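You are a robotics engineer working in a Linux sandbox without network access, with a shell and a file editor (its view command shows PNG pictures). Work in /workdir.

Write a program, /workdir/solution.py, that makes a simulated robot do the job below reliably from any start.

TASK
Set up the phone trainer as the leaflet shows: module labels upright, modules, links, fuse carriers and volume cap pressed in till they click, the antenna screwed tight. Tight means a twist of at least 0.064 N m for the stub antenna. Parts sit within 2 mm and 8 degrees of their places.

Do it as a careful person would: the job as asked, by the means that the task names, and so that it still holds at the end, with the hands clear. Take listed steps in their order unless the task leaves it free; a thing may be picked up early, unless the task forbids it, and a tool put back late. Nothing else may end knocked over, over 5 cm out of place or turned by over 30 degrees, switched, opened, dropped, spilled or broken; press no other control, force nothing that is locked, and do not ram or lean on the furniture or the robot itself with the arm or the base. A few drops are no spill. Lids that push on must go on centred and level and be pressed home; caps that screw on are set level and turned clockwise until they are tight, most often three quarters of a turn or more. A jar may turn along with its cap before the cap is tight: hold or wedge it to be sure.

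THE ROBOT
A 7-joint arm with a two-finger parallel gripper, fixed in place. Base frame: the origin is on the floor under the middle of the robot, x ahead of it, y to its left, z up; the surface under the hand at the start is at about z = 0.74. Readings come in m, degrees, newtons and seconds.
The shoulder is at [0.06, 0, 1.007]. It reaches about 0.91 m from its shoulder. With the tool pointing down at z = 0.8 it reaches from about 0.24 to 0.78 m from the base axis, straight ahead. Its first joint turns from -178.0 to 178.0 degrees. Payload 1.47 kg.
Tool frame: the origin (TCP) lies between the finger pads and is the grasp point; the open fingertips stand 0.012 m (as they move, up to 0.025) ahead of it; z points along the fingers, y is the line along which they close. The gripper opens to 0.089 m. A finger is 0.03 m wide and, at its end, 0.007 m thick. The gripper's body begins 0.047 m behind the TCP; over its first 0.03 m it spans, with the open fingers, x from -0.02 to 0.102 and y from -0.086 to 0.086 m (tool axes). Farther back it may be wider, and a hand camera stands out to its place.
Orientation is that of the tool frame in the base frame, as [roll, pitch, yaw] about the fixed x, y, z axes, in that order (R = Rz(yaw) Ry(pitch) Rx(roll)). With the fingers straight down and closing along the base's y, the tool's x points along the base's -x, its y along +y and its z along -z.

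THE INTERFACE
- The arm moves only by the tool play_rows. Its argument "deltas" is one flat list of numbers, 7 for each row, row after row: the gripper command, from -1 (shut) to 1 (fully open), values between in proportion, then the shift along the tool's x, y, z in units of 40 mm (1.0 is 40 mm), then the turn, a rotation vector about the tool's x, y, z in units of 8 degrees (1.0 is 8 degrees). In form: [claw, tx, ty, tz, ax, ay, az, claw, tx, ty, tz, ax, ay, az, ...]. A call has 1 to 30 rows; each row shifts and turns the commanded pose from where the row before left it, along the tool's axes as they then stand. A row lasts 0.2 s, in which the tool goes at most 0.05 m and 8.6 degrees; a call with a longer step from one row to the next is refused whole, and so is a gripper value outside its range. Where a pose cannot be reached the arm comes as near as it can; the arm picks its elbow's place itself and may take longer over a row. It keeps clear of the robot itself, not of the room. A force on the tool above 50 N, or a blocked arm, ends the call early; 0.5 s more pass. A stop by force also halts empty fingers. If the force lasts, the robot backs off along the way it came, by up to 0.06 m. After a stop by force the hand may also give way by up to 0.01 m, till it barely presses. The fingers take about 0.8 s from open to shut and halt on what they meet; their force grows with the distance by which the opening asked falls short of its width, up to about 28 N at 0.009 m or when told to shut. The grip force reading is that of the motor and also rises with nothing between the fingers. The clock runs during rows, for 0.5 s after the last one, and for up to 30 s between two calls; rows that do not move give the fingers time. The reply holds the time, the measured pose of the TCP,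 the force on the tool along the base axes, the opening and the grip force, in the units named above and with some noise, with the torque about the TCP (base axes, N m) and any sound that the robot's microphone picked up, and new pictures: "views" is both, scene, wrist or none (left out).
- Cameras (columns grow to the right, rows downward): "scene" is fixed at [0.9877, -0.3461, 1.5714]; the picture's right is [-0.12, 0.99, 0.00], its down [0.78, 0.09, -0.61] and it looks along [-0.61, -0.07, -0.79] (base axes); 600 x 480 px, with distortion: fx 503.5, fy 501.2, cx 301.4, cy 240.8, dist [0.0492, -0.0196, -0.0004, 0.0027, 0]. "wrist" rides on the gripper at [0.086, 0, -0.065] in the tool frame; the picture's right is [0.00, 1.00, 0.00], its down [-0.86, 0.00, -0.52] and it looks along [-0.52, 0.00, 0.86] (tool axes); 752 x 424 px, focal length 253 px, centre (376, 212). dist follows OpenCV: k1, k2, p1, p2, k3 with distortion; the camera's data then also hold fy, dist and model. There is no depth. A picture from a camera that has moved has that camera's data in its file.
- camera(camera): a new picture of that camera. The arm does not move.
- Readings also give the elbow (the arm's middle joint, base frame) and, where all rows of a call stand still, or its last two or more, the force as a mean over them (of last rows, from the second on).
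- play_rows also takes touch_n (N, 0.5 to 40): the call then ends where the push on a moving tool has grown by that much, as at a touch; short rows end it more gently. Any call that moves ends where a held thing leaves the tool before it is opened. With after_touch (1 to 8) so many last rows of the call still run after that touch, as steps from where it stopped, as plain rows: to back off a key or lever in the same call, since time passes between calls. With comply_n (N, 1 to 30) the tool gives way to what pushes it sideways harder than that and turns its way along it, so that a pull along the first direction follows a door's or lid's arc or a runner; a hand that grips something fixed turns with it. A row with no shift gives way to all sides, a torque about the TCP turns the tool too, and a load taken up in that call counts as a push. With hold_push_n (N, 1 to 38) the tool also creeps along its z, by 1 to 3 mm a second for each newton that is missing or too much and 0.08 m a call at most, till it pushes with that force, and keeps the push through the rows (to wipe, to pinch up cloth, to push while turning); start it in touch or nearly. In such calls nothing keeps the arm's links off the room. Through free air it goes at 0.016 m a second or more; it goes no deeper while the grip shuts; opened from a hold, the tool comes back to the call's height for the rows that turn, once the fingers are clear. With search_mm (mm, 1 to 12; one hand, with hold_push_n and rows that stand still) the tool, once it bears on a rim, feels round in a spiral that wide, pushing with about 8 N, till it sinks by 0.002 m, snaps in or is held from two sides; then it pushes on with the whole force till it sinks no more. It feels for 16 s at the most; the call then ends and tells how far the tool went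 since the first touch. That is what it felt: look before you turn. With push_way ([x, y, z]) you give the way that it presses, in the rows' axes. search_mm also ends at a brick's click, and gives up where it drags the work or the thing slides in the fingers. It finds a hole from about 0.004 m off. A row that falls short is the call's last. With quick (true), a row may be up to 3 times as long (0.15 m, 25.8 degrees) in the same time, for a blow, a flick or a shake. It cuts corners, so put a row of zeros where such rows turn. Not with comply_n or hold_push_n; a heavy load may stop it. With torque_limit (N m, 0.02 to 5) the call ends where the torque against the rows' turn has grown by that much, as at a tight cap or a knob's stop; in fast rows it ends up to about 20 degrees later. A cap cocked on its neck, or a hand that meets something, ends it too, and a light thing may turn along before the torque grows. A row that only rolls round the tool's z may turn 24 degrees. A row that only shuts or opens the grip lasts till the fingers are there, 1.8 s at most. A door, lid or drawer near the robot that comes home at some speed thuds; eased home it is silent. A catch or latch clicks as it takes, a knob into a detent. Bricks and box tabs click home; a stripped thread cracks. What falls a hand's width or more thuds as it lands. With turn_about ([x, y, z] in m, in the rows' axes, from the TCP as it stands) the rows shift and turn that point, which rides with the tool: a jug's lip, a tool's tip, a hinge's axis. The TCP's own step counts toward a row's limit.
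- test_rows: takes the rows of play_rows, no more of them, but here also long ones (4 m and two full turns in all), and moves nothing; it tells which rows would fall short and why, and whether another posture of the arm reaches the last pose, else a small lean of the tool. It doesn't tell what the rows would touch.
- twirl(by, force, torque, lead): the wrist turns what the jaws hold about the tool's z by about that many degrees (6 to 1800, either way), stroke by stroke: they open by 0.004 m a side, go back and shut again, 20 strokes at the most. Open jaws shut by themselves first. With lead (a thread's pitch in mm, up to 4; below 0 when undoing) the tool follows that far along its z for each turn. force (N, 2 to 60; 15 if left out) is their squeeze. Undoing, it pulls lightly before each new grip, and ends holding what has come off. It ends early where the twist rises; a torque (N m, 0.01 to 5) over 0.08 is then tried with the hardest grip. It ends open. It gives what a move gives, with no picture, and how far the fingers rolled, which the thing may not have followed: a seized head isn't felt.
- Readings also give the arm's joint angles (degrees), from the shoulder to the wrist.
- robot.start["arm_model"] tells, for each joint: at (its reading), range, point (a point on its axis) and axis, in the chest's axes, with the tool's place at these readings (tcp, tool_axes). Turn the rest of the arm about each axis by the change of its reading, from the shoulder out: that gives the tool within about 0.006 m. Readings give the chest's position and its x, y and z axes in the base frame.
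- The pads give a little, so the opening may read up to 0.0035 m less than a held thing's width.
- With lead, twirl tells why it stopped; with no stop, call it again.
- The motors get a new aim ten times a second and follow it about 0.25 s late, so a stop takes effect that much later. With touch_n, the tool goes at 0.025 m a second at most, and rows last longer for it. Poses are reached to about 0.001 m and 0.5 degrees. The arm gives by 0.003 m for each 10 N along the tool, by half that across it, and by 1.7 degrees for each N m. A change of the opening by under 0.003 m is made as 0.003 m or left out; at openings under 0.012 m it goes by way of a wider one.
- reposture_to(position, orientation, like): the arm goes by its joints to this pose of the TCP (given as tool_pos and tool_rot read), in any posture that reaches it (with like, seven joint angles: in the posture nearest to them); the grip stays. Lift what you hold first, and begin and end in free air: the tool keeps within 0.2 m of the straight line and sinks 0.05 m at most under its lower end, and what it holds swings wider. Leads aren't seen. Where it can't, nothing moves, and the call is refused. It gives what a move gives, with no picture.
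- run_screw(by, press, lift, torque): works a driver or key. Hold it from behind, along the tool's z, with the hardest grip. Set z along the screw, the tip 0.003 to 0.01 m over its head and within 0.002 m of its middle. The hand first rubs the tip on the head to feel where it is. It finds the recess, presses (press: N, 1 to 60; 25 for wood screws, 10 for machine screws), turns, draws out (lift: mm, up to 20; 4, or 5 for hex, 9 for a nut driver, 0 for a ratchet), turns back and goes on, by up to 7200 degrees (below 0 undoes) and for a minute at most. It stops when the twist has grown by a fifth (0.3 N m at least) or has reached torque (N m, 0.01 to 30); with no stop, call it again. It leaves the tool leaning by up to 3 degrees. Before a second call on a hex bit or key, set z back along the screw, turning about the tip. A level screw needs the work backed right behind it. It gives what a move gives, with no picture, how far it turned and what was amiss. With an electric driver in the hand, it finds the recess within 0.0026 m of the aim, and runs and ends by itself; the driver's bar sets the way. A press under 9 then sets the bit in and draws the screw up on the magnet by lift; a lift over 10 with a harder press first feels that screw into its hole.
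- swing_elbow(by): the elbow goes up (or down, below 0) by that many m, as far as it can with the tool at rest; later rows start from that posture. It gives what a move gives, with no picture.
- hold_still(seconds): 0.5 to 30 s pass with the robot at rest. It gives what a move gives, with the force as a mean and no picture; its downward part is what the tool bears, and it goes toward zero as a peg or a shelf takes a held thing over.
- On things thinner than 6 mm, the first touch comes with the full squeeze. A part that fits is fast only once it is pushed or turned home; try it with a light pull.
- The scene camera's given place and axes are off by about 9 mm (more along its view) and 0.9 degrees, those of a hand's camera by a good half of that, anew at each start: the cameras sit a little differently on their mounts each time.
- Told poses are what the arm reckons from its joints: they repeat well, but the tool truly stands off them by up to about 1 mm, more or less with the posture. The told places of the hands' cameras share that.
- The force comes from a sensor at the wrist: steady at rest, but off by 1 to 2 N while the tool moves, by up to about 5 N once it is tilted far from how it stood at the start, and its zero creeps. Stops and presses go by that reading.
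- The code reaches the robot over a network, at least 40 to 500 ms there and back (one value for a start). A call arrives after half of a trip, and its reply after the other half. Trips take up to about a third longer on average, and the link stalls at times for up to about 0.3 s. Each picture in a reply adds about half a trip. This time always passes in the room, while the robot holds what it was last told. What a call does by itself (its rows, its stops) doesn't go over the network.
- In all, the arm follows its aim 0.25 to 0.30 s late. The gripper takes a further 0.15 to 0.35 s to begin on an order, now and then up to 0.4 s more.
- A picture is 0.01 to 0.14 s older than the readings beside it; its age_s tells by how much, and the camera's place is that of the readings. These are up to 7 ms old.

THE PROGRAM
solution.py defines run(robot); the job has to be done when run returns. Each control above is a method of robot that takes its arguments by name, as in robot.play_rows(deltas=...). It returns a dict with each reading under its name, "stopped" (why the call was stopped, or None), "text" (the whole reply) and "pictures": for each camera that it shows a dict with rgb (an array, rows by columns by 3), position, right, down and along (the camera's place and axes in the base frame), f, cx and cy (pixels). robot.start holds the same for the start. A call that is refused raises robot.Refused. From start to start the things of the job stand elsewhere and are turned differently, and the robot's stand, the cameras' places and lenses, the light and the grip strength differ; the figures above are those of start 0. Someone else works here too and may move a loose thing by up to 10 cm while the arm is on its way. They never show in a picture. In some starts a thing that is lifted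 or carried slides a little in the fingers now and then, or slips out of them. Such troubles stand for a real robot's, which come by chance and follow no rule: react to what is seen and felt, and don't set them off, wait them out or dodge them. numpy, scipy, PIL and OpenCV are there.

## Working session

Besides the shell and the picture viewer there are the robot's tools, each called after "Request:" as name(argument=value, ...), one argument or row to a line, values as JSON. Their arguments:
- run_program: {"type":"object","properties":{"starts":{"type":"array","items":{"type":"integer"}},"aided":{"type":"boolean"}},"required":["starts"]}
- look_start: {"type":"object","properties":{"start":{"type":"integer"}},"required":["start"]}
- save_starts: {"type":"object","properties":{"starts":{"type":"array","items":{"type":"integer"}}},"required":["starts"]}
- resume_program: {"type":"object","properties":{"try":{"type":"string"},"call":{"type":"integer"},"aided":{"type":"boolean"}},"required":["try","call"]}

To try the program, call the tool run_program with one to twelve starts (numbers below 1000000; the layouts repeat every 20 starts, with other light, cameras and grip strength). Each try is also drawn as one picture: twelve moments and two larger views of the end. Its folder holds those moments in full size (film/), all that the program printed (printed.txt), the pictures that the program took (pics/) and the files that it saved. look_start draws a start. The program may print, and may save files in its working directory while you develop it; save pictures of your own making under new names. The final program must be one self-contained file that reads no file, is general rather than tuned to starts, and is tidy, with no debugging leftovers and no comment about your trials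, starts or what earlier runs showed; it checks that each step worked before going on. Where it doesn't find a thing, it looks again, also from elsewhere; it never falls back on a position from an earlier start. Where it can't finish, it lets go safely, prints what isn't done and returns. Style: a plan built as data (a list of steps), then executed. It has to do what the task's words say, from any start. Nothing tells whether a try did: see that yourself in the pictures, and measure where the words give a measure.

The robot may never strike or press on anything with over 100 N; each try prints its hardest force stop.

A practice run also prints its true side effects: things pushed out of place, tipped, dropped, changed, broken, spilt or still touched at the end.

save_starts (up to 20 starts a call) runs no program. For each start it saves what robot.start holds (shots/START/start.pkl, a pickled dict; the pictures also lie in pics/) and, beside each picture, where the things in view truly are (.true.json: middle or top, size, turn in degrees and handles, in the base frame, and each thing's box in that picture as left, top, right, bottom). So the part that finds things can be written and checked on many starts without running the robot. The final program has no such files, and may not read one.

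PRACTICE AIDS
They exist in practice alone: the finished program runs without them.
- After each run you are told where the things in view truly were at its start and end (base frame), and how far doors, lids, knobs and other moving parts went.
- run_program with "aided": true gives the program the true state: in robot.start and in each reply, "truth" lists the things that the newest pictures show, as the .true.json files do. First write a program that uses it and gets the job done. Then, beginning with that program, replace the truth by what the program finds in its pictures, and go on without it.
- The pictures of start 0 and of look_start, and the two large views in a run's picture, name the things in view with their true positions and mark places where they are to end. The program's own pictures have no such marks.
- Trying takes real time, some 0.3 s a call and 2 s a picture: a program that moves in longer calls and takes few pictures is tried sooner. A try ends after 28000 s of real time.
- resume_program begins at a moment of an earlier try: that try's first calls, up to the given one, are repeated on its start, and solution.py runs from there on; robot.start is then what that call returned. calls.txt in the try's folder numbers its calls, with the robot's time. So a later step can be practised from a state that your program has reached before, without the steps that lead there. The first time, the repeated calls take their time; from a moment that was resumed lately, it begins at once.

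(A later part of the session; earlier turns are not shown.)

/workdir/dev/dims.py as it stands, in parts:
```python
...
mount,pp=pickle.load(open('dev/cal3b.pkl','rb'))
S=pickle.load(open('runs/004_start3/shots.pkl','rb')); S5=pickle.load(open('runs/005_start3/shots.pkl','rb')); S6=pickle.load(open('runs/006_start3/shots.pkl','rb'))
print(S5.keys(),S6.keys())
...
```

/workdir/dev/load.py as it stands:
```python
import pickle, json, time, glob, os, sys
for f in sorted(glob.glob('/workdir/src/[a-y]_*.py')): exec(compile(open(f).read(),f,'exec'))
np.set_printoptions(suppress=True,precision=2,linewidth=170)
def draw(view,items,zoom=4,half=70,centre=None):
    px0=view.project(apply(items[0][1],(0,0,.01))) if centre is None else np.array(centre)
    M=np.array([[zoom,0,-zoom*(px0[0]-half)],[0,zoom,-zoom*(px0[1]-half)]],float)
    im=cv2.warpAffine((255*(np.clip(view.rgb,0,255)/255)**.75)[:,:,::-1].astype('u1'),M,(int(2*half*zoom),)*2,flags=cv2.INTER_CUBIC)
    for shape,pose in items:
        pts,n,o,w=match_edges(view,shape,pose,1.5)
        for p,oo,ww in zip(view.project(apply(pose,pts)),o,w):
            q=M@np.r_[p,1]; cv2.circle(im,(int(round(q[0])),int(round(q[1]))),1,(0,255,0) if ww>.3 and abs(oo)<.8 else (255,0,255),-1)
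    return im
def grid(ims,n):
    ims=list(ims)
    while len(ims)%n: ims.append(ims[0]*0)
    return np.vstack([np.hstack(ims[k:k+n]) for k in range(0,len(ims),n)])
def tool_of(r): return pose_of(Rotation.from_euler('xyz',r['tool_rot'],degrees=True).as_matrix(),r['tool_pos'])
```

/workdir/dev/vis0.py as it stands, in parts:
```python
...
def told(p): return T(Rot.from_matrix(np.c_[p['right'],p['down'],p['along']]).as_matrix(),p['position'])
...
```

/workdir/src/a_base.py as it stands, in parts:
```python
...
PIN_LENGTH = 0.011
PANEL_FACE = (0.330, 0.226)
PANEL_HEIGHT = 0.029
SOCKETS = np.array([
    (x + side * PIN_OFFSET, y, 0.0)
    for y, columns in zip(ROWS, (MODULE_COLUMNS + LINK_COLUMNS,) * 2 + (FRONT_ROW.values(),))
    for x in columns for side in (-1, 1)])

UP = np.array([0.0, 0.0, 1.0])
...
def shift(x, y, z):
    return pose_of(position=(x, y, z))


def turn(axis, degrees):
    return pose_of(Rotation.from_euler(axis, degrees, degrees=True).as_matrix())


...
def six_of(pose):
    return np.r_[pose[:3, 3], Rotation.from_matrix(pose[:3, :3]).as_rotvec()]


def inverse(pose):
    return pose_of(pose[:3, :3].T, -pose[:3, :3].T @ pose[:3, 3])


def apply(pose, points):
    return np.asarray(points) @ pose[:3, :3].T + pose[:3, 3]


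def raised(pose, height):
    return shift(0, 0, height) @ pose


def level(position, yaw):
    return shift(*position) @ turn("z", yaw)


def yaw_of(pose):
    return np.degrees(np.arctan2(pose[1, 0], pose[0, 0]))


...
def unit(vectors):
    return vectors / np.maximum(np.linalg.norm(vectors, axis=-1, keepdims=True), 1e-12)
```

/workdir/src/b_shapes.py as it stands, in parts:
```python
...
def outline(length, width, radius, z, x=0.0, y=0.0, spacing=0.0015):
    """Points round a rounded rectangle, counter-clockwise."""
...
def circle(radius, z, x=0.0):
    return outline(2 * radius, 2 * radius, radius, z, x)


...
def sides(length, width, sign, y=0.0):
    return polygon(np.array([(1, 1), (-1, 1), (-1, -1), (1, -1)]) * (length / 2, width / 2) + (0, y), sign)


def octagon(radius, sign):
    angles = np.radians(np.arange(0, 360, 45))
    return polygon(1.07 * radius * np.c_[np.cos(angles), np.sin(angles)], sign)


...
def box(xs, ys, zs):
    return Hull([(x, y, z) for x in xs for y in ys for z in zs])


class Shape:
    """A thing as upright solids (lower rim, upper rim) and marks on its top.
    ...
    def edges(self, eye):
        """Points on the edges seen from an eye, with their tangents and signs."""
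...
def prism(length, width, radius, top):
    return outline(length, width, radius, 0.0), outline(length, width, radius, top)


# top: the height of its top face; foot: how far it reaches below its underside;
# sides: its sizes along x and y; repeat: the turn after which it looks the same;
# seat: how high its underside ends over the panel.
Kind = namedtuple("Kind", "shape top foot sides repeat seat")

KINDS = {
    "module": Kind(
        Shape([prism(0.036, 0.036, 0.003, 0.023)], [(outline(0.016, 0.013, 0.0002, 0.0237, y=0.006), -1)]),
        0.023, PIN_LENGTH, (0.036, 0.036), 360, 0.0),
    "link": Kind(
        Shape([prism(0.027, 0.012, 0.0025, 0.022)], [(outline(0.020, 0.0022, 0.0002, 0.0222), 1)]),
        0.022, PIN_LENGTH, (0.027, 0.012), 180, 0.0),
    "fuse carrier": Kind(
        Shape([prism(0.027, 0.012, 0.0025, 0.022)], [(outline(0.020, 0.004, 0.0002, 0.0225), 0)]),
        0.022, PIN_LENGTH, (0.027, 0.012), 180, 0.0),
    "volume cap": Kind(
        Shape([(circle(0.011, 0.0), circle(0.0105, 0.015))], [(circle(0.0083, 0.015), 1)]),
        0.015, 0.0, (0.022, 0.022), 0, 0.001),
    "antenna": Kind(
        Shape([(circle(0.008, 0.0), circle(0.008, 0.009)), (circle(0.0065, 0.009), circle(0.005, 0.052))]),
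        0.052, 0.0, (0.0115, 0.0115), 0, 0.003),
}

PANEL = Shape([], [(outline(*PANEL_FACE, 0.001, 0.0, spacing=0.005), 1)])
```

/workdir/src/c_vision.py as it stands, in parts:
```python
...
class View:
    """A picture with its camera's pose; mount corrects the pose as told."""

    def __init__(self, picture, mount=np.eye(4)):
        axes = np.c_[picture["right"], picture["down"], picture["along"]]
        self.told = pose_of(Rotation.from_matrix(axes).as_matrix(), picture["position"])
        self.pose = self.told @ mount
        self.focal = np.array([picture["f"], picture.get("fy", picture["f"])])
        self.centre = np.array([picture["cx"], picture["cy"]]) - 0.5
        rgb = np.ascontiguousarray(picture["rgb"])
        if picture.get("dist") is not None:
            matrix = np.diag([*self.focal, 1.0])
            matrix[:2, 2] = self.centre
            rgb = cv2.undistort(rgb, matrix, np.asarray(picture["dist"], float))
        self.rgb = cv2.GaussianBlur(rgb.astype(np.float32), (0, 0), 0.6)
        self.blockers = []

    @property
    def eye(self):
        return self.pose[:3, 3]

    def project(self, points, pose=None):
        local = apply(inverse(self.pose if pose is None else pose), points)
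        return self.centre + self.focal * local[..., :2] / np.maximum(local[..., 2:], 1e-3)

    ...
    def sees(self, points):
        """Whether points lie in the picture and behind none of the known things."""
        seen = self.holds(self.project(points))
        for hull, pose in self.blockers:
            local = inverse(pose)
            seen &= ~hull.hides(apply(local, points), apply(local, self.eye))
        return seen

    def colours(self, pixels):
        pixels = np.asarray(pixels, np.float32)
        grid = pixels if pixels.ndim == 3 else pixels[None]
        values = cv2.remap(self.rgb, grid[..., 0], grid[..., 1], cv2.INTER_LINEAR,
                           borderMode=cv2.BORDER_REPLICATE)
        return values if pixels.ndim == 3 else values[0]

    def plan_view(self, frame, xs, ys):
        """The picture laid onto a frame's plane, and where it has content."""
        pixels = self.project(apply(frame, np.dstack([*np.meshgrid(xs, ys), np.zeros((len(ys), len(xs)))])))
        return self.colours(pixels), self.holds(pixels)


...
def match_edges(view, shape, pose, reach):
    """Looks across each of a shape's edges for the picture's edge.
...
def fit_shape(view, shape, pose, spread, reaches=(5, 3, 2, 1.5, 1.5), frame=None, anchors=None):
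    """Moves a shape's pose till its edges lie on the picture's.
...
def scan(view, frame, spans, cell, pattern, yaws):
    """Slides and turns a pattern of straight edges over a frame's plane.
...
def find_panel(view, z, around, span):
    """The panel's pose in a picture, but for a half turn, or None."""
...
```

View /workdir/dev/a.png

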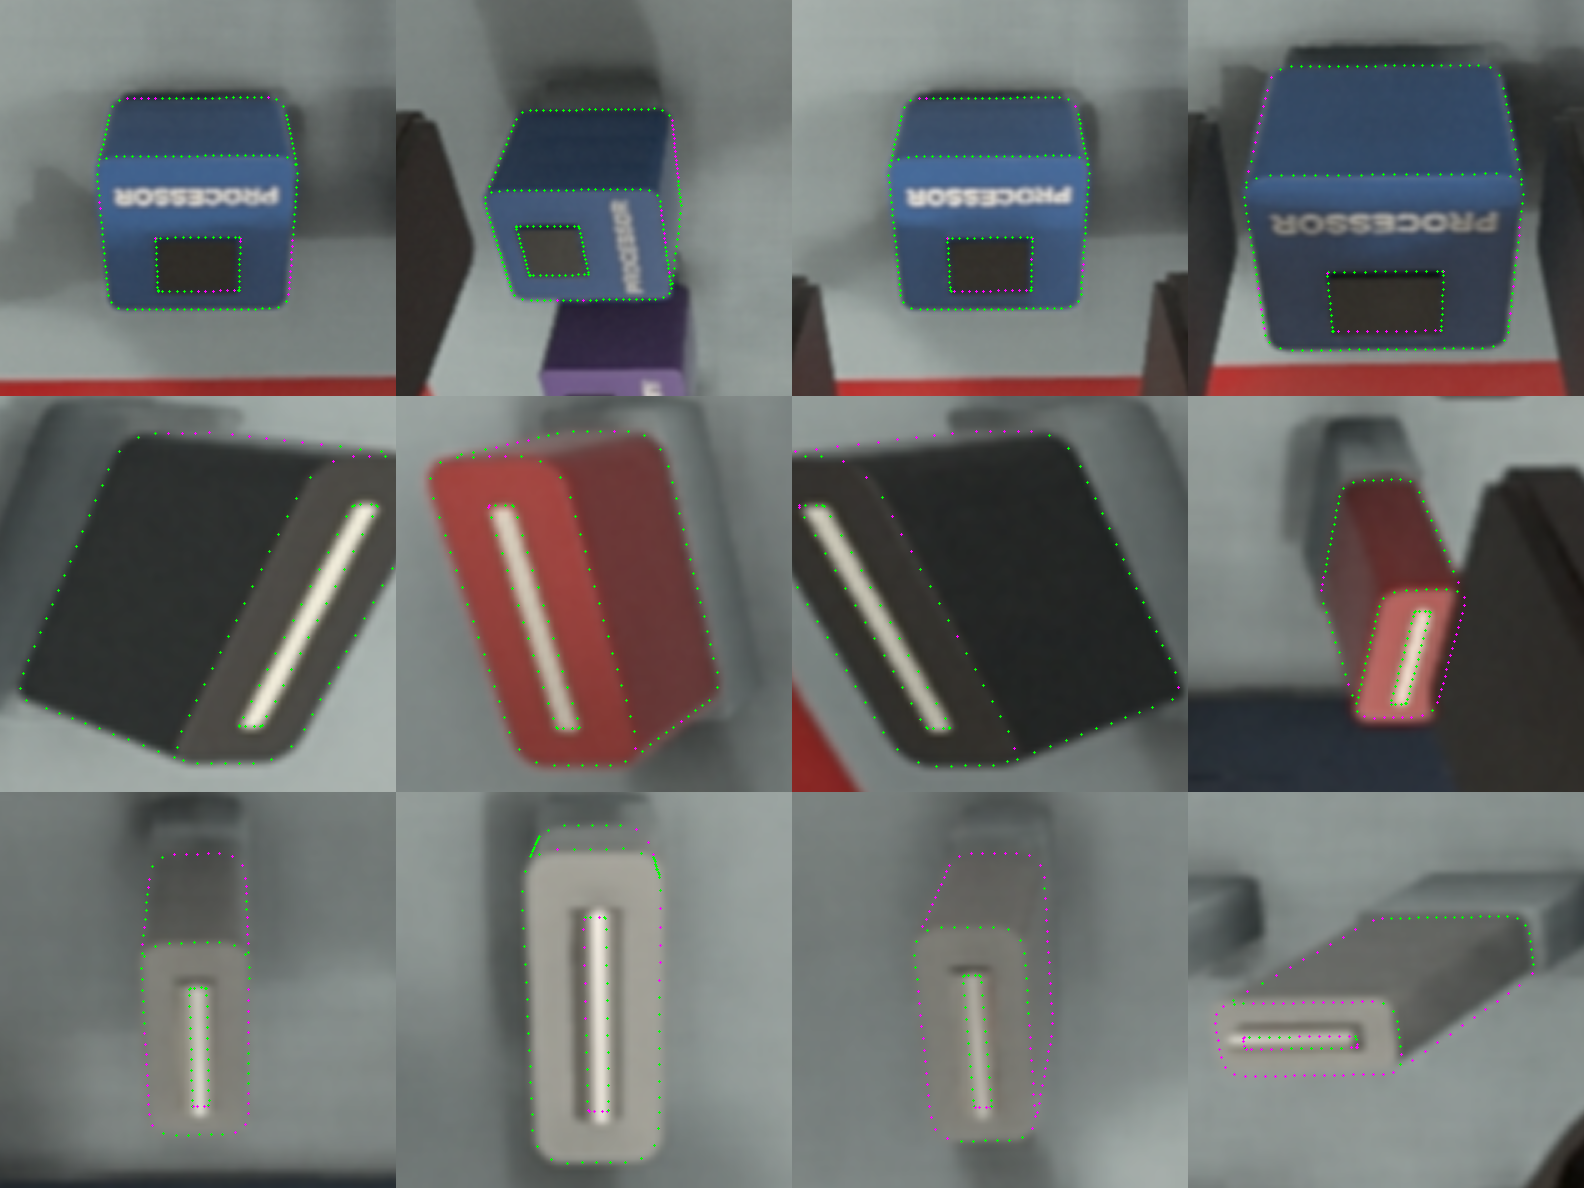

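```bash
cd /workdir; python - <<'E'
s=open('src/b_shapes.py').read()
a=s.index('# top: the height')
s=s[:a]+'''# top: the height of its top face; foot: how far it reaches below its underside;
# entry: how high its foot is over the panel as it meets its place;
# seat: how high its underside ends over the panel; sides: its sizes along x and y;
# depth: how far the fingers may reach below its top; repeat: the turn after
# which it looks the same, 0 if it is round; pattern: the edges on its top.
Kind = namedtuple("Kind", "shape top foot entry seat sides depth repeat pattern")

PLUG = prism(0.027, 0.012, 0.0025, 0.021)
PLUG_PATTERN = sides(0.027, 0.012, 0) + sides(0.022, 0.003, 1)[::2]
KINDS = {
    "module": Kind(
        Shape([prism(0.036, 0.036, 0.003, 0.023)], [(outline(0.016, 0.013, 0.0002, 0.0237, y=0.006), -1)]),
        0.023, PIN_LENGTH, 0.0, 0.0, (0.036, 0.036), 0.019, 360,
        sides(0.036, 0.036, 0) + sides(0.016, 0.013, -1, y=0.006)),
    "link": Kind(
        Shape([PLUG], [(outline(0.0192, 0.0022, 0.0002, 0.0214), 1)]),
        0.021, PIN_LENGTH, 0.0, 0.0, (0.027, 0.012), 0.016, 180, PLUG_PATTERN),
    "fuse carrier": Kind(
        Shape([PLUG], [(outline(0.018, 0.0044, 0.0002, 0.0213), -1), (outline(0.0172, 0.002, 0.0002, 0.022), 1)]),
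        0.021, PIN_LENGTH, 0.0, 0.0, (0.027, 0.012), 0.016, 180, PLUG_PATTERN),
    "volume cap": Kind(
        Shape([(circle(0.011, 0.0), circle(0.0105, 0.015))], [(circle(0.0083, 0.0151), 1)]),
        0.015, 0.0, 0.011, 0.001, (0.022, 0.022), 0.011, 0, octagon(0.0083, 1) + octagon(0.011, 0)),
    "antenna": Kind(
        Shape([(circle(0.008, 0.0), circle(0.008, 0.009)), (circle(0.0065, 0.009), circle(0.005, 0.052))]),
        0.052, 0.0, 0.007, 0.003, (0.0115, 0.0115), 0.022, 0, None),
}

PANEL = Shape([], [(outline(*PANEL_FACE, 0.001, 0.0, spacing=0.005), 1)])
LEAFLET = Shape([], [(outline(*LEAFLET_FACE, 0.001, 0.0, spacing=0.01), 1)])


def fingertip(opening):
    """How far the fingertips stand ahead of the TCP."""
    return 0.025 - 0.013 * (opening / MAX_OPENING) ** 2.4


def hand_boxes(opening):
    """The hand as boxes (xs, ys, zs) in the tool's frame: two fingertips, the fingers' roots and the body."""
    half, tip = opening / 2, fingertip(opening)
    boxes = [((-0.015, 0.015), sorted((side * half, side * (half + thick))), (tip - back, tip - front))
             for thick, front, back in ((0.009, 0.0, 0.02), (0.016, 0.02, 0.045), (0.04, 0.045, 0.075))
             for side in (-1, 1)]
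    return np.array(boxes + [((-0.02, 0.102), (-0.086, 0.086), (-0.09, -0.047))])


def box_gap(points, limits):
    """How far the nearest of some points is from a box."""
    return np.linalg.norm(points - np.clip(points, limits[:, 0], limits[:, 1]), axis=1).min()


'''
open('src/b_shapes.py','w').write(s)
s=open('src/a_base.py').read()
s=s.replace("PANEL_HEIGHT = 0.029\n","PANEL_HEIGHT = 0.029\nLEAFLET_FACE = (0.406, 0.322)\nLEAFLET_LEAN = 28.5\nMAX_OPENING = 0.089\n")
open('src/a_base.py','w').write(s)
E
cat > dev/t4.py <<'E'
exec(open('dev/load.py').read())
mount,pp=pickle.load(open('dev/cal3b.pkl','rb'))
S5=pickle.load(open('runs/005_start3/shots.pkl','rb')); S6=pickle.load(open('runs/006_start3/shots.pkl','rb'))
ims=[]
for S,pre,name,uv in ((S5,'','module',(-273,89)),(S6,'a','link',None),(S6,'c','volume cap',(336,-70)),(S6,'d','antenna',(276,-9))):
    K=KINDS[name]
    if uv is None: uv=(inverse(pp)@tool_of(S[pre+'pre']))[:2,3]*1e3
    pose=pp@shift(uv[0]/1e3,uv[1]/1e3,K.foot-.029); held=None
    for k in ('pre','gripped','hover','home' if pre!='d' else 'set'):
        r=S[pre+k]; v=View(r['pictures']['wrist'],mount); T=tool_of(r)
        v.blockers=[(box(*b),T) for b in hand_boxes(r['grip_width'])[:6]]
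        if held is None: pose,su=fit_shape(v,K.shape,pose,(.002,.002,.0004,.7,.7,3 if K.repeat else .01))
        else: pose,su=fit_shape(v,K.shape,T@held,(.001,.0007,.001,.5,3,.5),frame=T)
        if k!='pre': held=inverse(T)@pose
        x=six_of(inverse(pp)@pose); print(name,k,round(su,2),x[:3]*1e3,np.degrees(x[3:]),None if held is None else held[:3,3]*1e3)
        ims.append(draw(v,[(K.shape,pose)],2.4,82.5))
cv2.imwrite('dev/a.png',grid(ims,4))
E
python dev/t4.py
```

```text
module pre 0.92 [-272.66   89.16  -17.94] [-0.14  0.19 -0.46] None
module gripped 0.73 [-272.53   88.47  -17.53] [-0.41  0.02 -0.26] [ 1.12  0.13 26.69]
module hover 0.64 [125.72  61.9   20.3 ] [-1.59 -0.11 -0.31] [ 1.24  0.34 26.26]
module home 0.73 [125.82  61.39   1.06] [ 0.36  0.02 -0.22] [ 0.76  0.34 26.2 ]
link pre 0.92 [216.46 115.39 -18.08] [-0.18 -0.16 -0.04] None
link gripped 0.67 [216.51 114.6  -18.05] [-0.13 -0.17 -0.41] [-0.46  0.19 30.81]
link hover 0.7 [86.59 61.48 16.41] [-0.35 -0.83 -0.4 ] [-0.32  0.14 30.86]
link home 0.62 [83.48 61.75  0.19] [-0.41 -0.34 -0.3 ] [-0.11  0.3  30.57]
volume cap pre 0.81 [338.04 -70.47 -29.04] [-0.01  0.13  0.  ] None
volume cap gripped 0.74 [338.91 -70.1  -29.17] [-0.03  0.02  0.  ] [ 1.08  0.16 27.94]
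volume cap hover 0.74 [132.09 -63.46  18.89] [-0.15 -0.49  0.1 ] [ 1.08 -0.08 28.08]
volume cap home 0.78 [131.67 -63.99   1.06] [-2.13 -0.54  0.01] [ 0.51  0.2  27.33]
antenna pre 0.54 [277.43  -8.43 -28.98] [ 0.09 -0.51  0.  ] None
antenna gripped 0.52 [277.55  -8.37 -28.96] [ 0.6  -0.54  0.  ] [ 1.61 -1.03 53.91]
antenna hover 0.5 [147.25  96.72  16.32] [ 1.13 -0.34 -0.1 ] [ 1.56 -0.8  53.74]
antenna set 0.48 [146.88  96.33   6.96] [ 0.76 -1.41 -0.08] [ 1.48 -0.36 53.7 ]
```

View /workdir/dev/a.png

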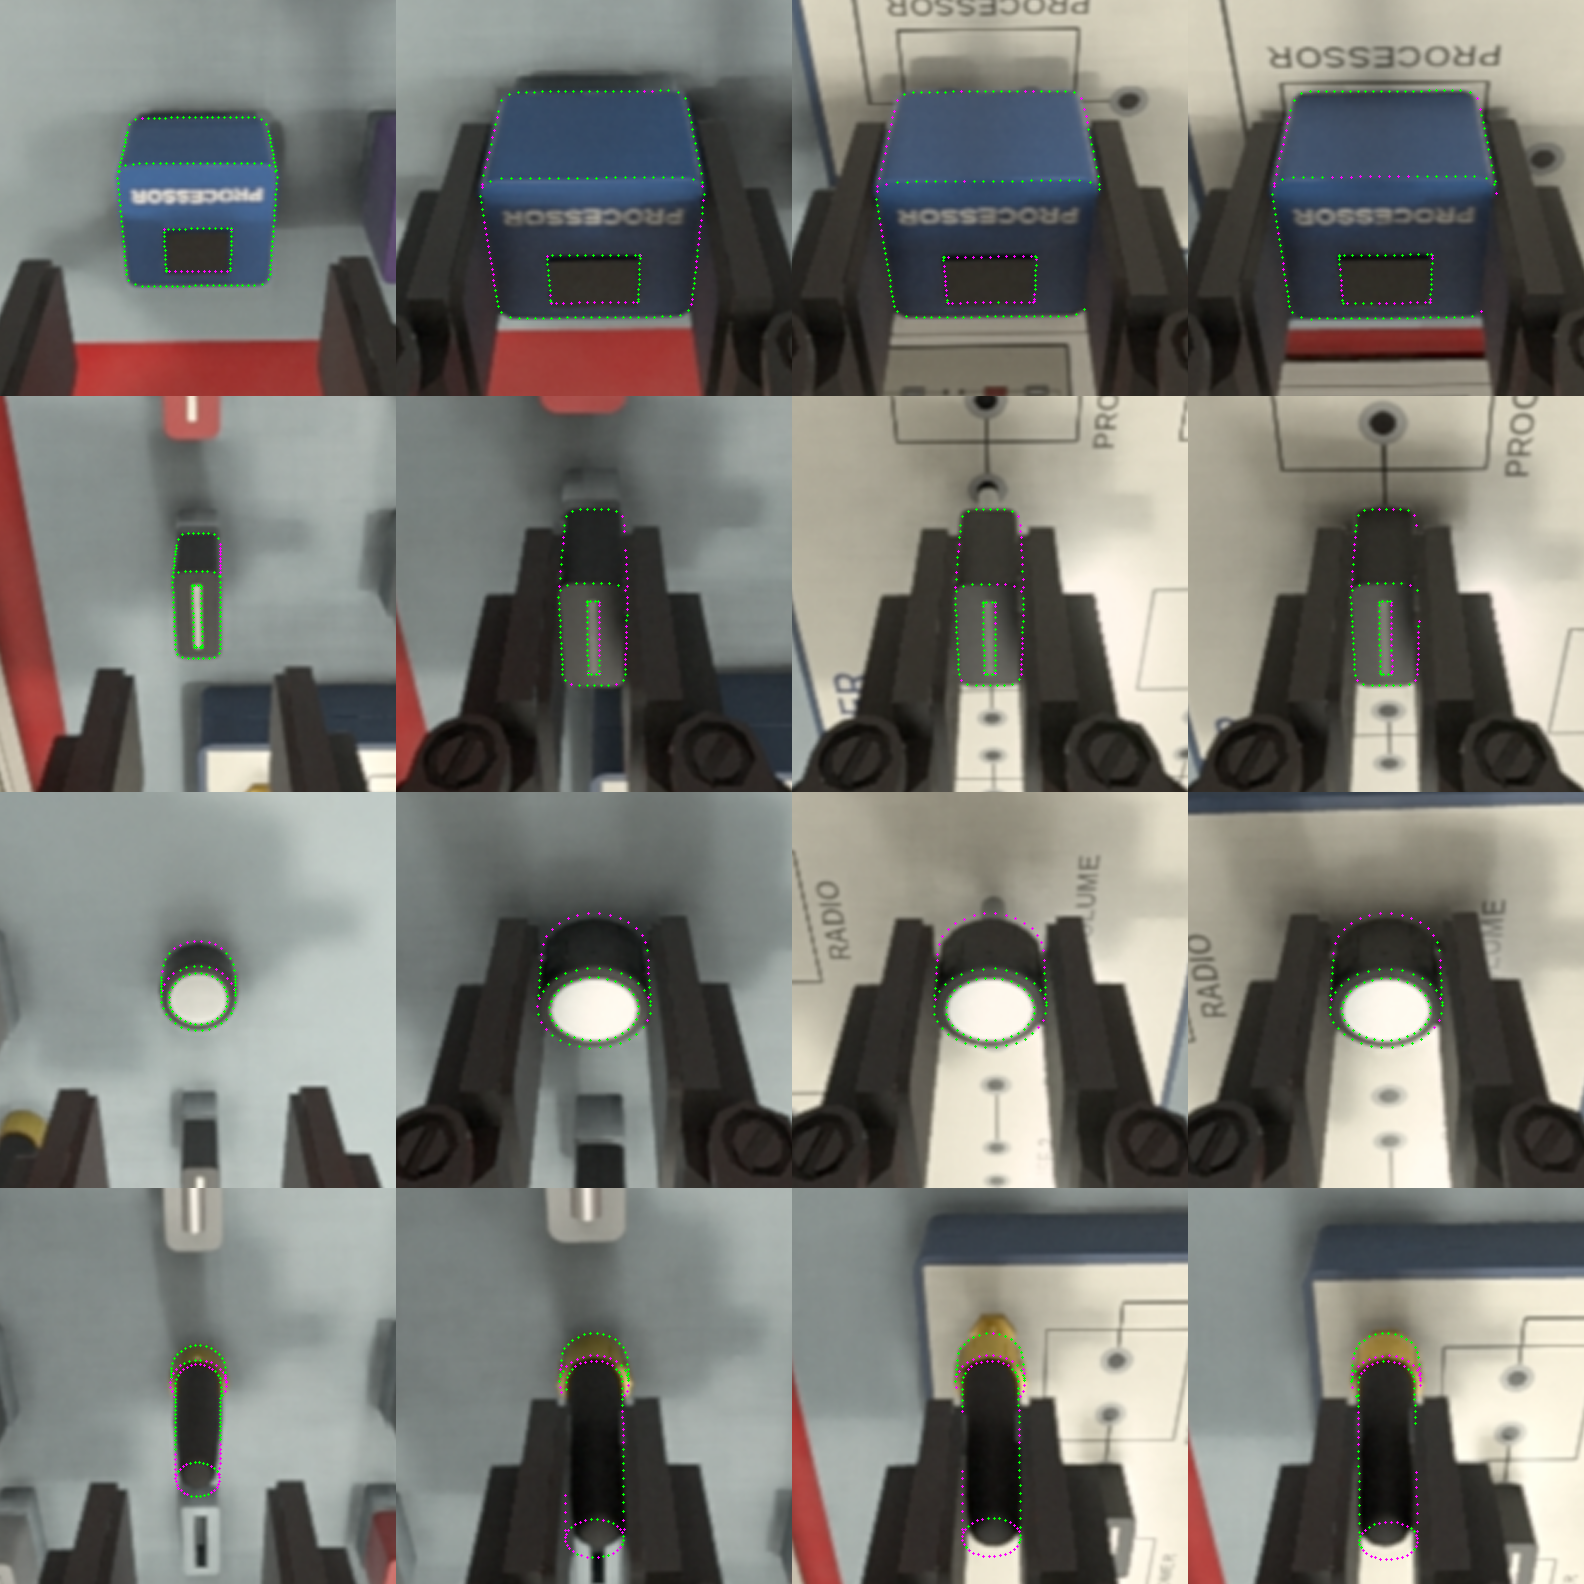

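```bash
cd /workdir; cat > dev/dims2.py <<'E'
exec(open('dev/load.py').read())
mount,pp=pickle.load(open('dev/cal3b.pkl','rb'))
S=pickle.load(open('runs/004_start3/shots.pkl','rb')); S6=pickle.load(open('runs/006_start3/shots.pkl','rb'))
def V(r):
    v=View(r['pictures']['wrist'],mount); v.blockers=[(box(*b),tool_of(r)) for b in hand_boxes(r['grip_width'])[:6]]; return v
def run(mk,d0,uv,views):
    d=np.array(d0,float); pose=pp@shift(uv[0]/1e3,uv[1]/1e3,-.029); nd=len(d)
    for it in range(8):
        shape=mk(d/1e3); A=[];b=[];w=[]
        for j,v in enumerate(views):
            pts,nr,o,ww=match_edges(v,shape,pose,3 if it<3 else 1.5)
            if len(pts)<20: continue
            px=v.project(apply(pose,pts)); f=lambda dd:np.sum((v.project(apply(pose,pts+dd*1e-4))-px)*nr,1)*10
            row=np.zeros((len(pts),nd+2+3*len(views)))
            for k in range(nd):
                e=mk((d+np.eye(nd)[k]*.002)/1e3).edges(apply(inverse(pose),v.eye))[0]
                near=e[np.linalg.norm(pts[:,None]-e,axis=2).argmin(1)]; D=(near-pts)/2e-6; D[np.linalg.norm(D,axis=1)>3]=0
                row[:,k]=f(D)
            row[:,nd]=f(np.eye(3)[0]); row[:,nd+1]=f(np.eye(3)[1])
            for k in range(3): row[:,nd+2+3*j+k]=f(np.eye(3)[k])
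            A.append(row);b.append(o);w.append(ww)
        A=np.vstack(A);b=np.concatenate(b);w=np.concatenate(w); x=np.zeros(A.shape[1])
        reg=np.r_[np.full(nd+2,.3),np.full(3*len(views),20.)]
        for k in range(6):
            t=w/(1+((A@x-b)/(1.5 if it<3 else .7))**2)**2; x=np.linalg.solve(A.T@(t[:,None]*A)+np.diag(reg),A.T@(t*b))
        d+=x[:nd]; pose=pose@shift(x[nd]/1e3,x[nd+1]/1e3,0)
    print(d,(inverse(pp)@pose)[:3,3]*1e3,len(b),np.median(abs(A@x-b)))
    return shape,pose
vs=[V(S[k]) for k in('l1','l2','l3')]+[V(S6[k]) for k in('cpre','cgripped')]
sh,p=run(lambda d:Shape([(circle(d[0],0),circle(d[1],d[2]))],[(circle(d[3],d[2]+abs(d[4])),1)]),[10.8,10.3,13.5,8.3,.6],(336.5,-70),vs)
ims=[draw(v,[(sh,p)],4.5,44) for v in vs[:2]+vs[3:]]
vs=[V(S[k]) for k in('l0','l1','l2','l3','c0','c1')]+[V(S6[k]) for k in('apre','cpre','dpre','dgripped')]
sh,p=run(lambda d:Shape([(circle(d[0],0),circle(d[0],d[1])),(circle(d[2],d[1]),circle(d[3],d[4])),(circle(d[3],d[4]),circle(d[5],d[6]))]),[8,9,6.3,5,48,3,51],(276.5,-8.5),vs)
ims+=[draw(v,[(sh,p)],3,66,v.project(apply(p,(0,0,.025)))) for v in vs[:3]+vs[4:6]+vs[7:]]
cv2.imwrite('dev/a.png',grid(ims,4))
E
python dev/dims2.py
```

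```text
[11.1  10.67 13.19  8.37  0.45] [337.16 -70.39 -29.  ] 361 0.1600421239305959
[ 8.4  10.14  6.86  4.71 47.48  3.76 50.65] [276.82  -8.72 -29.  ] 1325 0.4596776832289
```

View /workdir/dev/a.png

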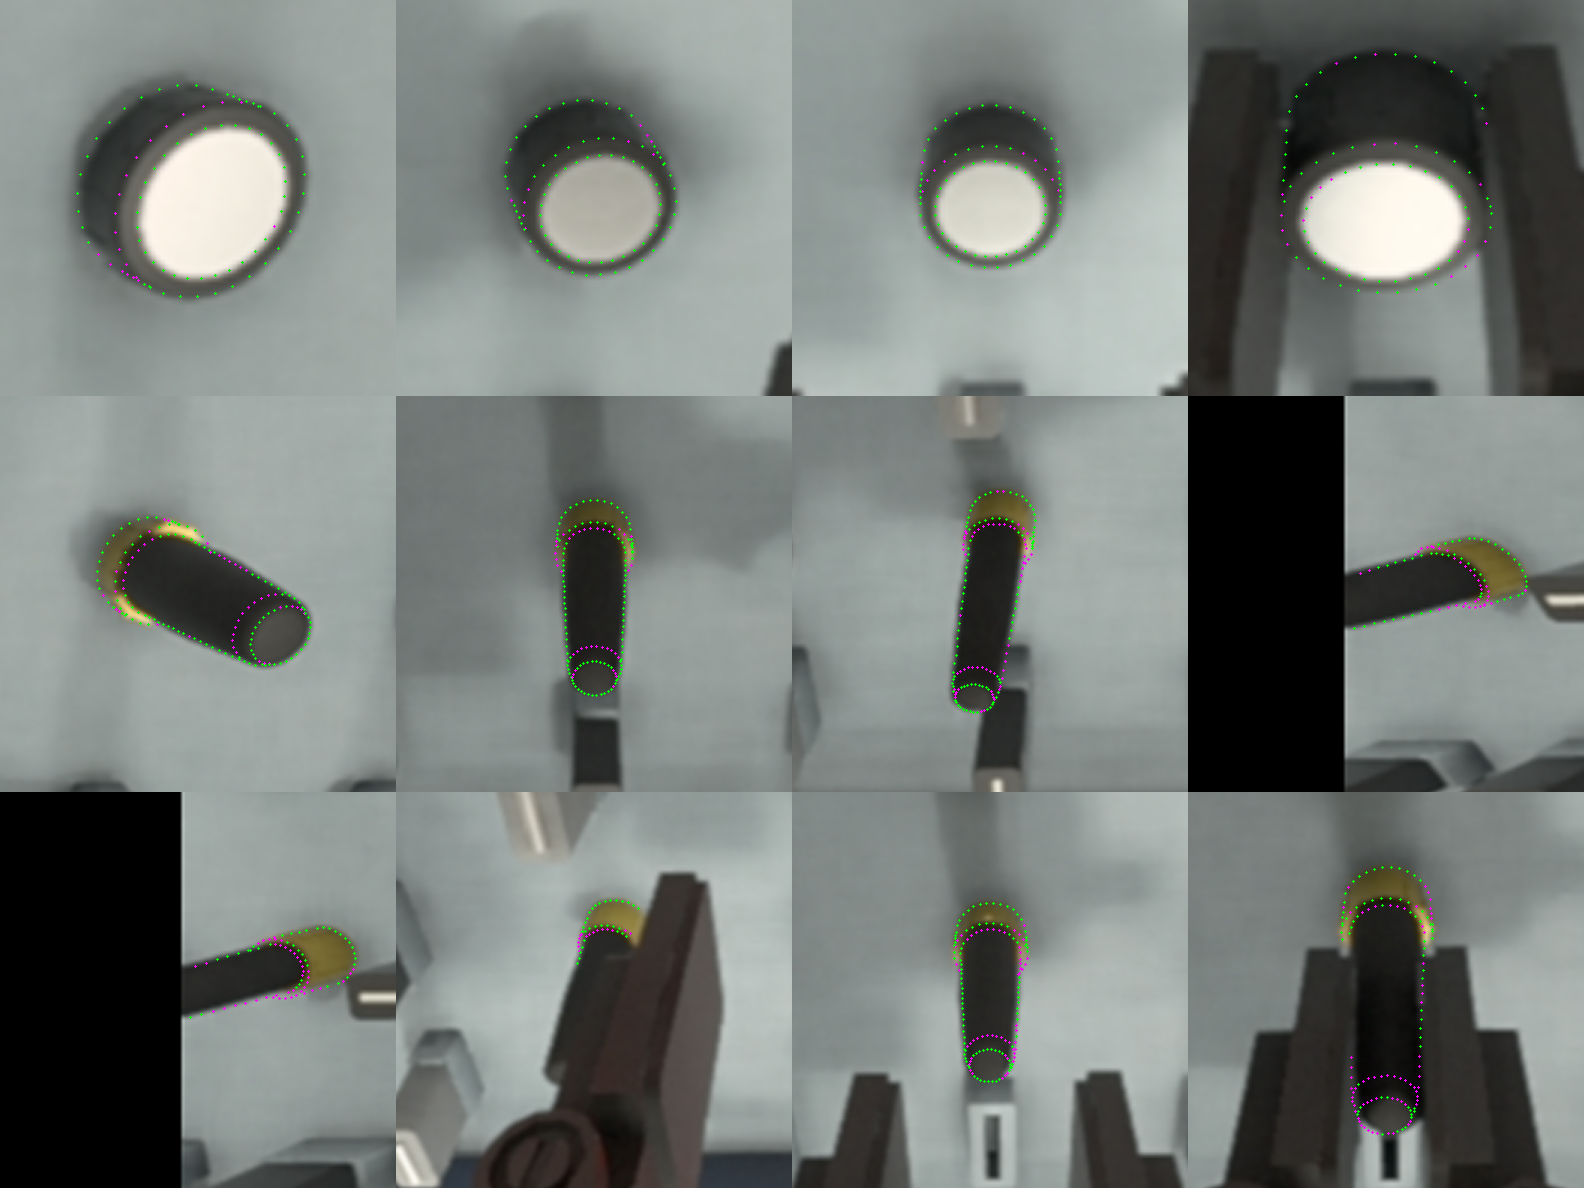

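```bash
cd /workdir; python - <<'E'
s=open('src/b_shapes.py').read()
s=s.replace('''Shape([(circle(0.011, 0.0), circle(0.0105, 0.015))], [(circle(0.0083, 0.0151), 1)]),
        0.015, 0.0, 0.011, 0.001, (0.022, 0.022), 0.011, 0,''','''Shape([(circle(0.011, 0.0), circle(0.0106, 0.0133))], [(circle(0.0083, 0.0137), 1)]),
        0.0137, 0.0, 0.011, 0.001, (0.022, 0.022), 0.010, 0,''')
s=s.replace('''Shape([(circle(0.008, 0.0), circle(0.008, 0.009)), (circle(0.0065, 0.009), circle(0.005, 0.052))]),
        0.052, 0.0, 0.007, 0.003, (0.0115, 0.0115), 0.022, 0, None),''','''Shape([(circle(0.0081, 0.0), circle(0.0078, 0.0098)), (circle(0.007, 0.0098), circle(0.0042, 0.0505))]),
        0.0505, 0.0, 0.007, 0.0026, (0.0115, 0.0115), 0.0205, 0, None),''')
open('src/b_shapes.py','w').write(s)
E
cat > src/d_parts.py <<'E'
def find_leaflet(view, panel):
    """The pose of the leaflet's face, which leans back behind the panel, or None."""
    found = []
    for away in np.arange(0.1, 0.27, 0.008):
        for yaw in range(-12, 13, 3):
            foot = panel @ level((0, away, -PANEL_HEIGHT), yaw)
            face = foot @ turn("x", 90 - LEAFLET_LEAN) @ shift(0, LEAFLET_FACE[1] / 2, 0)
            found += scan(view, face, (0.12, 0), 0.004, sides(*LEAFLET_FACE, 1), [0])
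    if not found:
        return None
    face = max(found, key=lambda place: place[0])[1]
    face, support = fit_shape(view, LEAFLET, face, (0.01, 0.01, 0.001, 0.5, 0.2, 2), (4, 3, 2), frame=panel)
    return face if support > 0.4 else None


# ---------------------------------------------------------------- the parts

HUES = {"red": 357, "orange": 20, "yellow": 46, "green": 135, "teal": 178, "blue": 215, "purple": 265}


class Part:
    """A part with its pose, and how well that fitted the picture."""

    def __init__(self, kind, colour, pose, support=1.0):
        self.kind, self.colour, self.pose, self.support = kind, colour, pose, support

    @property
    def model(self):
        return KINDS[self.kind]

    def blockers(self):
        return [(hull, self.pose) for hull in self.model.shape.hulls]


def colour_of(view, model, pose):
    """The name of a part's colour, from the faces of its body that the camera sees."""
    lower, upper = model.shape.solids[-1]
    outward = unit(np.cross(np.roll(lower, -1, 0) - lower, upper - lower))
    facing = np.sum(outward * unit(apply(inverse(pose), view.eye) - lower), 1) > 0.25
    walls = [(lower + share * (upper - lower))[facing] for share in (0.3, 0.5, 0.7)]
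    points = apply(pose, np.vstack([upper * (0.78, 0.78, 1), *walls]))
    points = points[view.sees(points)]
    if len(points) < 15:
        return None
    tones = view.colours(view.project(points)) / view.white
    around = view.colours(view.project(apply(pose, circle(0.032, -model.foot)))) / view.white
    light = np.percentile(around.mean(1), 70)
    hue, saturation, value = cv2.cvtColor(np.float32([[np.median(tones, 0)]]), cv2.COLOR_RGB2HSV)[0, 0]
    darkest = np.percentile(tones.mean(1), 20)
    note("colour", round(hue), round(saturation, 2), round(value / light, 2), round(darkest / light, 2), round(light, 2))
    if saturation > 0.27 and saturation * value > 0.12 * light:
        return min(HUES, key=lambda name: abs((HUES[name] - hue + 180) % 360 - 180))
    if model is KINDS["module"]:
        return "white"
    return "black" if darkest < 0.4 * light else "grey"


def brass_spots(view, frame, spans):
    """Places in a plane where a patch of brass about as big as the antenna's nut shows."""
    cell = 0.001
    xs, ys = (np.arange(-span, span, cell) for span in spans)
    rgb, inside = view.plan_view(frame, xs, ys)
    hue, saturation, value = cv2.split(cv2.cvtColor(np.float32(rgb / view.white), cv2.COLOR_RGB2HSV))
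    brass = inside & (hue > 28) & (hue < 70) & (saturation > 0.3) & (saturation * value > 0.08)
    joined = cv2.morphologyEx(brass.astype(np.uint8), cv2.MORPH_CLOSE, np.ones((9, 9)))
    stats = cv2.connectedComponentsWithStats(joined)[2][1:]
    return [frame @ shift(xs[0] + (x + width / 2) * cell, ys[0] + (y + height / 2) * cell, 0)
            for x, y, width, height, area in stats if area > 15 and 10 < max(width, height) < 32]


def stands_dark(view, pose):
    """Whether the picture is dark all along the antenna's rod."""
    rod = apply(pose, np.linspace(0.018, 0.046, 8)[:, None] * UP)
    return view.sees(rod).mean() > 0.6 and np.median(view.colours(view.project(rod)) / view.white) < 0.3


def settle(view, kind, pose, reaches=(4, 2.5, 1.5, 1.5)):
    """A standing part, fitted to the picture from a near pose; None if it is not there."""
    model = KINDS[kind]
    pose, support = fit_shape(view, model.shape, pose, (0.003, 0.003, 0.0004, 0.7, 0.7, 4 if model.repeat else 0.01), reaches)
    colour = colour_of(view, model, pose) if support > 0.4 else None
    if colour is None or kind == "antenna" and not stands_dark(view, pose):
        return None
    if kind == "link" and colour == "grey":
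        return settle(view, "fuse carrier", pose, (1.5, 1.5))
    return Part(kind, colour if model.repeat else "black", pose, support)


def find_parts(view, ground, spans, kinds=("module", "link", "volume cap", "antenna")):
    """The parts that stand on a frame's plane, within spans of its origin."""
    parts, known = [], list(view.blockers)
    for kind in kinds:
        model = KINDS[kind]
        if model.pattern is None:
            groups = [[raised(spot @ shift(x, y, 0), -0.005) for x in (-0.005, 0, 0.005) for y in (-0.005, 0, 0.005)]
                      for spot in brass_spots(view, raised(ground, 0.005), spans)]
        else:
            yaws = range(-model.repeat // 2, model.repeat // 2, 6) if model.repeat else [0]
            found = scan(view, raised(ground, model.foot + model.top), spans, 0.001, model.pattern, yaws)
            groups = [[raised(top, -model.top)] for merit, top in found if merit > 0.68]
        for group in groups:
            fits = [settle(view, kind, pose) for pose in group if view.sees(apply(pose, [model.top * UP]))[0]]
            fits = [part for part in fits if part]
            if fits:
                parts.append(max(fits, key=lambda part: part.support))
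                view.blockers = view.blockers + parts[-1].blockers()
    view.blockers = known
    return parts


E
python - <<'E'
s=open('/workdir/src/c_vision.py').read()
s=s.replace('''    """A picture with its camera's pose; mount corrects the pose as told."""

    def __init__(self, picture, mount=np.eye(4)):''','''    """A picture with its camera's pose; mount corrects the pose as told, white is the panel's colour."""

    def __init__(self, picture, mount=np.eye(4), white=np.full(3, 200.0)):''').replace("        self.blockers = []\n","        self.white, self.blockers = white, []\n")
open('/workdir/src/c_vision.py','w').write(s.rstrip('\n')+'\n\n\n')
s=open('/workdir/src/a_base.py').read()
open('/workdir/src/a_base.py','w').write(s.rstrip('\n')+'\n\n\n')
E
echo 'def note(*a): print("   .",*a) if VERB else None
VERB=False' >> dev/load.py
cat > dev/t5.py <<'E'
exec(open('dev/load.py').read())
for s in range(20):
    d=pickle.load(open(f'shots/{s}/start.pkl','rb'))
    v=View(d['pictures']['scene']); p=find_panel(v,.77,(.3,-.3),.6); t0=time.time(); l=find_leaflet(v,p)
    if l is None: print(s,None); continue
    r=inverse(p)@l; print(s,apply(r,(0,-.161,0))*1e3,apply(r,(0,.161,0))*1e3,round(yaw_of(r),1),round(time.time()-t0,1))
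mount,pp=pickle.load(open('dev/cal3b.pkl','rb'))
S=pickle.load(open('runs/004_start3/shots.pkl','rb'))
v=View(S['c0']['pictures']['wrist'],mount); white=np.median(v.colours(v.project(apply(pp,SOCKETS+(0,.01,0)))),0); print(white)
VERB=True
for k,u in (('m0',-.33),('m2',-.33),('l0',.28),('l1',.28)):
    r=S[k]; v=View(r['pictures']['wrist'],mount,white); v.blockers=[(box(*b),tool_of(r)) for b in hand_boxes(r['grip_width'])[:6]]+[(box((-.168,.168),(-.116,.116),(-.029,0)),pp)]
    t0=time.time(); ps=find_parts(v,pp@shift(u,0,-.029),(.2,.17)); print(k,time.time()-t0)
    for p in ps: print('  ',p.kind,p.colour,(inverse(pp)@p.pose)[:3,3]*1e3,round(yaw_of(inverse(pp)@p.pose),1),round(p.support,2))
E
python dev/t5.py
```

```text
0 None
1 [  7.16 177.69 -28.95] [  5.49 331.34 254.02] 0.6 1.0
2 [ 10.15 183.71 -28.95] [  9.06 337.37 254.02] 0.5 1.1
3 [ 21.38 181.78 -28.76] [ 20.32 335.94 253.94] 0.3 1.0
4 [  4.45 179.49 -28.71] [  6.69 333.64 253.99] -0.9 1.0
5 [ 26.54 128.76 -28.78] [ 26.89 283.27 253.73] -0.0 1.0
6 None
7 [  9.97 183.2  -28.84] [ 10.4  337.27 253.91] -0.3 1.0
8 [-48.13 184.27 -28.47] [-50.46 339.05 253.89] 0.8 1.0
9 [ 16.93 139.44 -29.54] [ 19.11 292.92 253.52] -0.4 1.0
10 [ -5.53 172.49 -28.63] [ -4.82 326.51 254.14] -0.1 1.0
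11 [ -6.84 173.85 -28.64] [ -6.68 328.16 253.97] 0.0 1.0
12 [  6.84 173.55 -28.88] [  6.69 327.39 254.  ] -0.1 1.0
13 [ -5.99 173.01 -28.72] [ -5.56 326.8  254.19] -0.1 1.0
14 [  6.67 173.82 -28.76] [  5.86 327.71 254.08] 0.2 1.0
15 [  5.54 172.74 -28.71] [  4.73 326.83 254.02] 0.2 1.1
16 [ -5.56 127.86 -28.89] [ -6.28 282.15 253.74] 0.1 1.1
17 [  5.89 173.08 -28.75] [  5.21 327.13 254.01] 0.1 1.1
18 [  5.96 171.32 -28.62] [  4.9  326.2  253.68] 0.2 1.1
19 [  6.83 175.2  -28.85] [  5.73 329.06 254.01] 0.3 1.1
[207.56 200.81 174.66]
   . colour 45 0.69 1.41 0.99 0.73
   . colour 228 0.04 1.44 0.54 0.78
   . colour 21 0.73 1.41 0.72 0.67
   . colour 357 0.58 1.2 0.41 0.68
   . colour 185 0.59 1.03 0.39 0.67
   . colour 161 0.37 0.59 0.27 0.67
   . colour 218 0.6 0.91 0.5 0.55
m0 0.7958242893218994
   module yellow [-273.05  -70.65  -17.78] -0.1 0.85
   module white [-401.4     9.48  -17.82] -0.4 0.82
   module orange [-273.37    9.52  -18.11] -0.6 0.88
   module red [-337.03  -70.7   -18.02] -0.1 0.97
   module teal [-337.05    9.37  -17.92] -0.1 0.89
   module teal [-400.99   89.4   -18.01] -0.1 0.91
   module blue [-272.78   89.23  -18.01] -0.9 0.83
   . colour 17 0.52 1.48 0.38 0.65
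   . colour 232 0.05 1.71 0.59 0.67
   . colour 44 0.64 0.76 0.48 0.63
   . colour 189 0.35 1.23 0.29 0.63
   . colour 146 0.38 0.84 0.22 0.62
   . colour 257 0.44 0.95 0.24 0.63
   . colour 220 0.58 1.04 0.35 0.48
m2 0.7273859977722168
   module orange [-272.96    9.24  -17.72] -0.2 0.83
   module white [-401.95    8.76  -17.94] 0.2 0.77
   module yellow [-272.86  -71.27  -17.88] -0.1 0.84
   module teal [-337.48    9.19  -17.89] -0.4 0.86
   module green [-401.11   89.26  -18.16] -1.4 0.73
   module purple [-337.67   89.2   -18.09] -0.1 0.76
   module blue [-272.46   89.1   -17.88] -0.4 0.88
   . colour 214 0.13 0.29 0.18 0.75
   . colour 354 0.55 0.61 0.38 0.64
   . colour 349 0.43 0.5 0.27 0.74
   . colour 213 0.21 0.35 0.26 0.69
   . colour 203 0.18 0.38 0.29 0.5
   . colour 231 0.05 0.49 0.45 0.72
   . colour 232 0.05 0.49 0.45 0.72
   . colour 221 0.09 1.02 0.57 0.52
   . colour 221 0.09 1.02 0.57 0.53
   . colour 214 0.05 0.23 0.15 0.74
l0 0.8801119327545166
   link black [276.97 -70.81 -17.98] 0.1 0.87
   link red [276.98 115.71 -18.09] -0.2 0.87
   link red [216.58 -70.85 -18.01] 0.3 0.97
   link black [216.51  -8.72 -18.1 ] 0.6 0.92
   link black [216.7  115.74 -18.13] -0.8 0.96
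   fuse carrier grey [277.14  53.8  -17.9 ] 0.0 0.61
   fuse carrier grey [216.55  53.2  -17.98] -0.2 0.55
   antenna black [277.18  -8.31 -28.98] 0.0 0.53
   . colour 204 0.05 0.22 0.16 0.63
   . colour 344 0.32 0.51 0.32 0.65
   . colour 215 0.16 0.83 0.63 0.55
   . colour 215 0.16 0.83 0.63 0.55
   . colour 223 0.09 0.63 0.18 0.63
   . colour 353 0.53 0.65 0.37 0.47
   . colour 213 0.17 0.27 0.23 0.59
   . colour 206 0.18 0.32 0.25 0.7
   . colour 209 0.11 0.37 0.31 0.47
   . colour 226 0.08 1.04 0.96 0.7
   . colour 226 0.08 1.03 0.96 0.7
   . colour 256 0.07 0.9 0.23 0.73
   . colour 294 0.01 0.21 0.15 0.51
   . colour 294 0.01 0.21 0.15 0.51
   . colour 241 0.02 0.14 0.13 0.58
l1 0.9348945617675781
   link black [337.04 115.5  -18.04] -0.3 0.88
   link red [216.33 -70.89 -17.99] 0.1 0.94
   fuse carrier grey [216.55  53.39 -18.03] -0.1 0.71
   link black [216.51  -8.68 -17.95] -0.1 0.91
   link red [276.82 115.5  -18.09] -0.5 0.98
   link black [336.98  53.54 -18.08] -0.1 0.77
   link black [276.6  -70.99 -18.11] 1.0 0.92
   link black [276.71  53.49 -18.13] -0.7 0.92
   fuse carrier grey [336.98  -8.46 -17.75] 0.4 0.87
   volume cap black [337.07 -70.65 -28.95] -0.0 0.86
   antenna black [277.33  -8.79 -28.94] 0.0 0.72
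```

```bash
cd /workdir; cat > dev/t6.py <<'E'
exec(open('dev/load.py').read())
ims=[]
for s in (0,6,5,11,16,2):
    d=pickle.load(open(f'shots/{s}/start.pkl','rb'))
    v=View(d['pictures']['scene']); p=find_panel(v,.77,(.3,-.3),.6); l=find_leaflet(v,p)
    im=v.rgb[:,:,::-1].astype('u1').copy()
    l0=p@shift(0.003,.145,-.029)@turn('x',90-LEAFLET_LEAN)@shift(0,.161,0)
    for L,c in((l,(0,255,0)),(l0,(255,0,0))):
        if L is not None:
            for q in v.project(apply(L,LEAFLET.marks[0][0])): cv2.circle(im,(int(round(q[0])),int(round(q[1]))),1,c,-1)
    ims.append(im)
cv2.imwrite('dev/a.png',grid(ims,3))
E
python dev/t6.py
```

```text
(no output)
```

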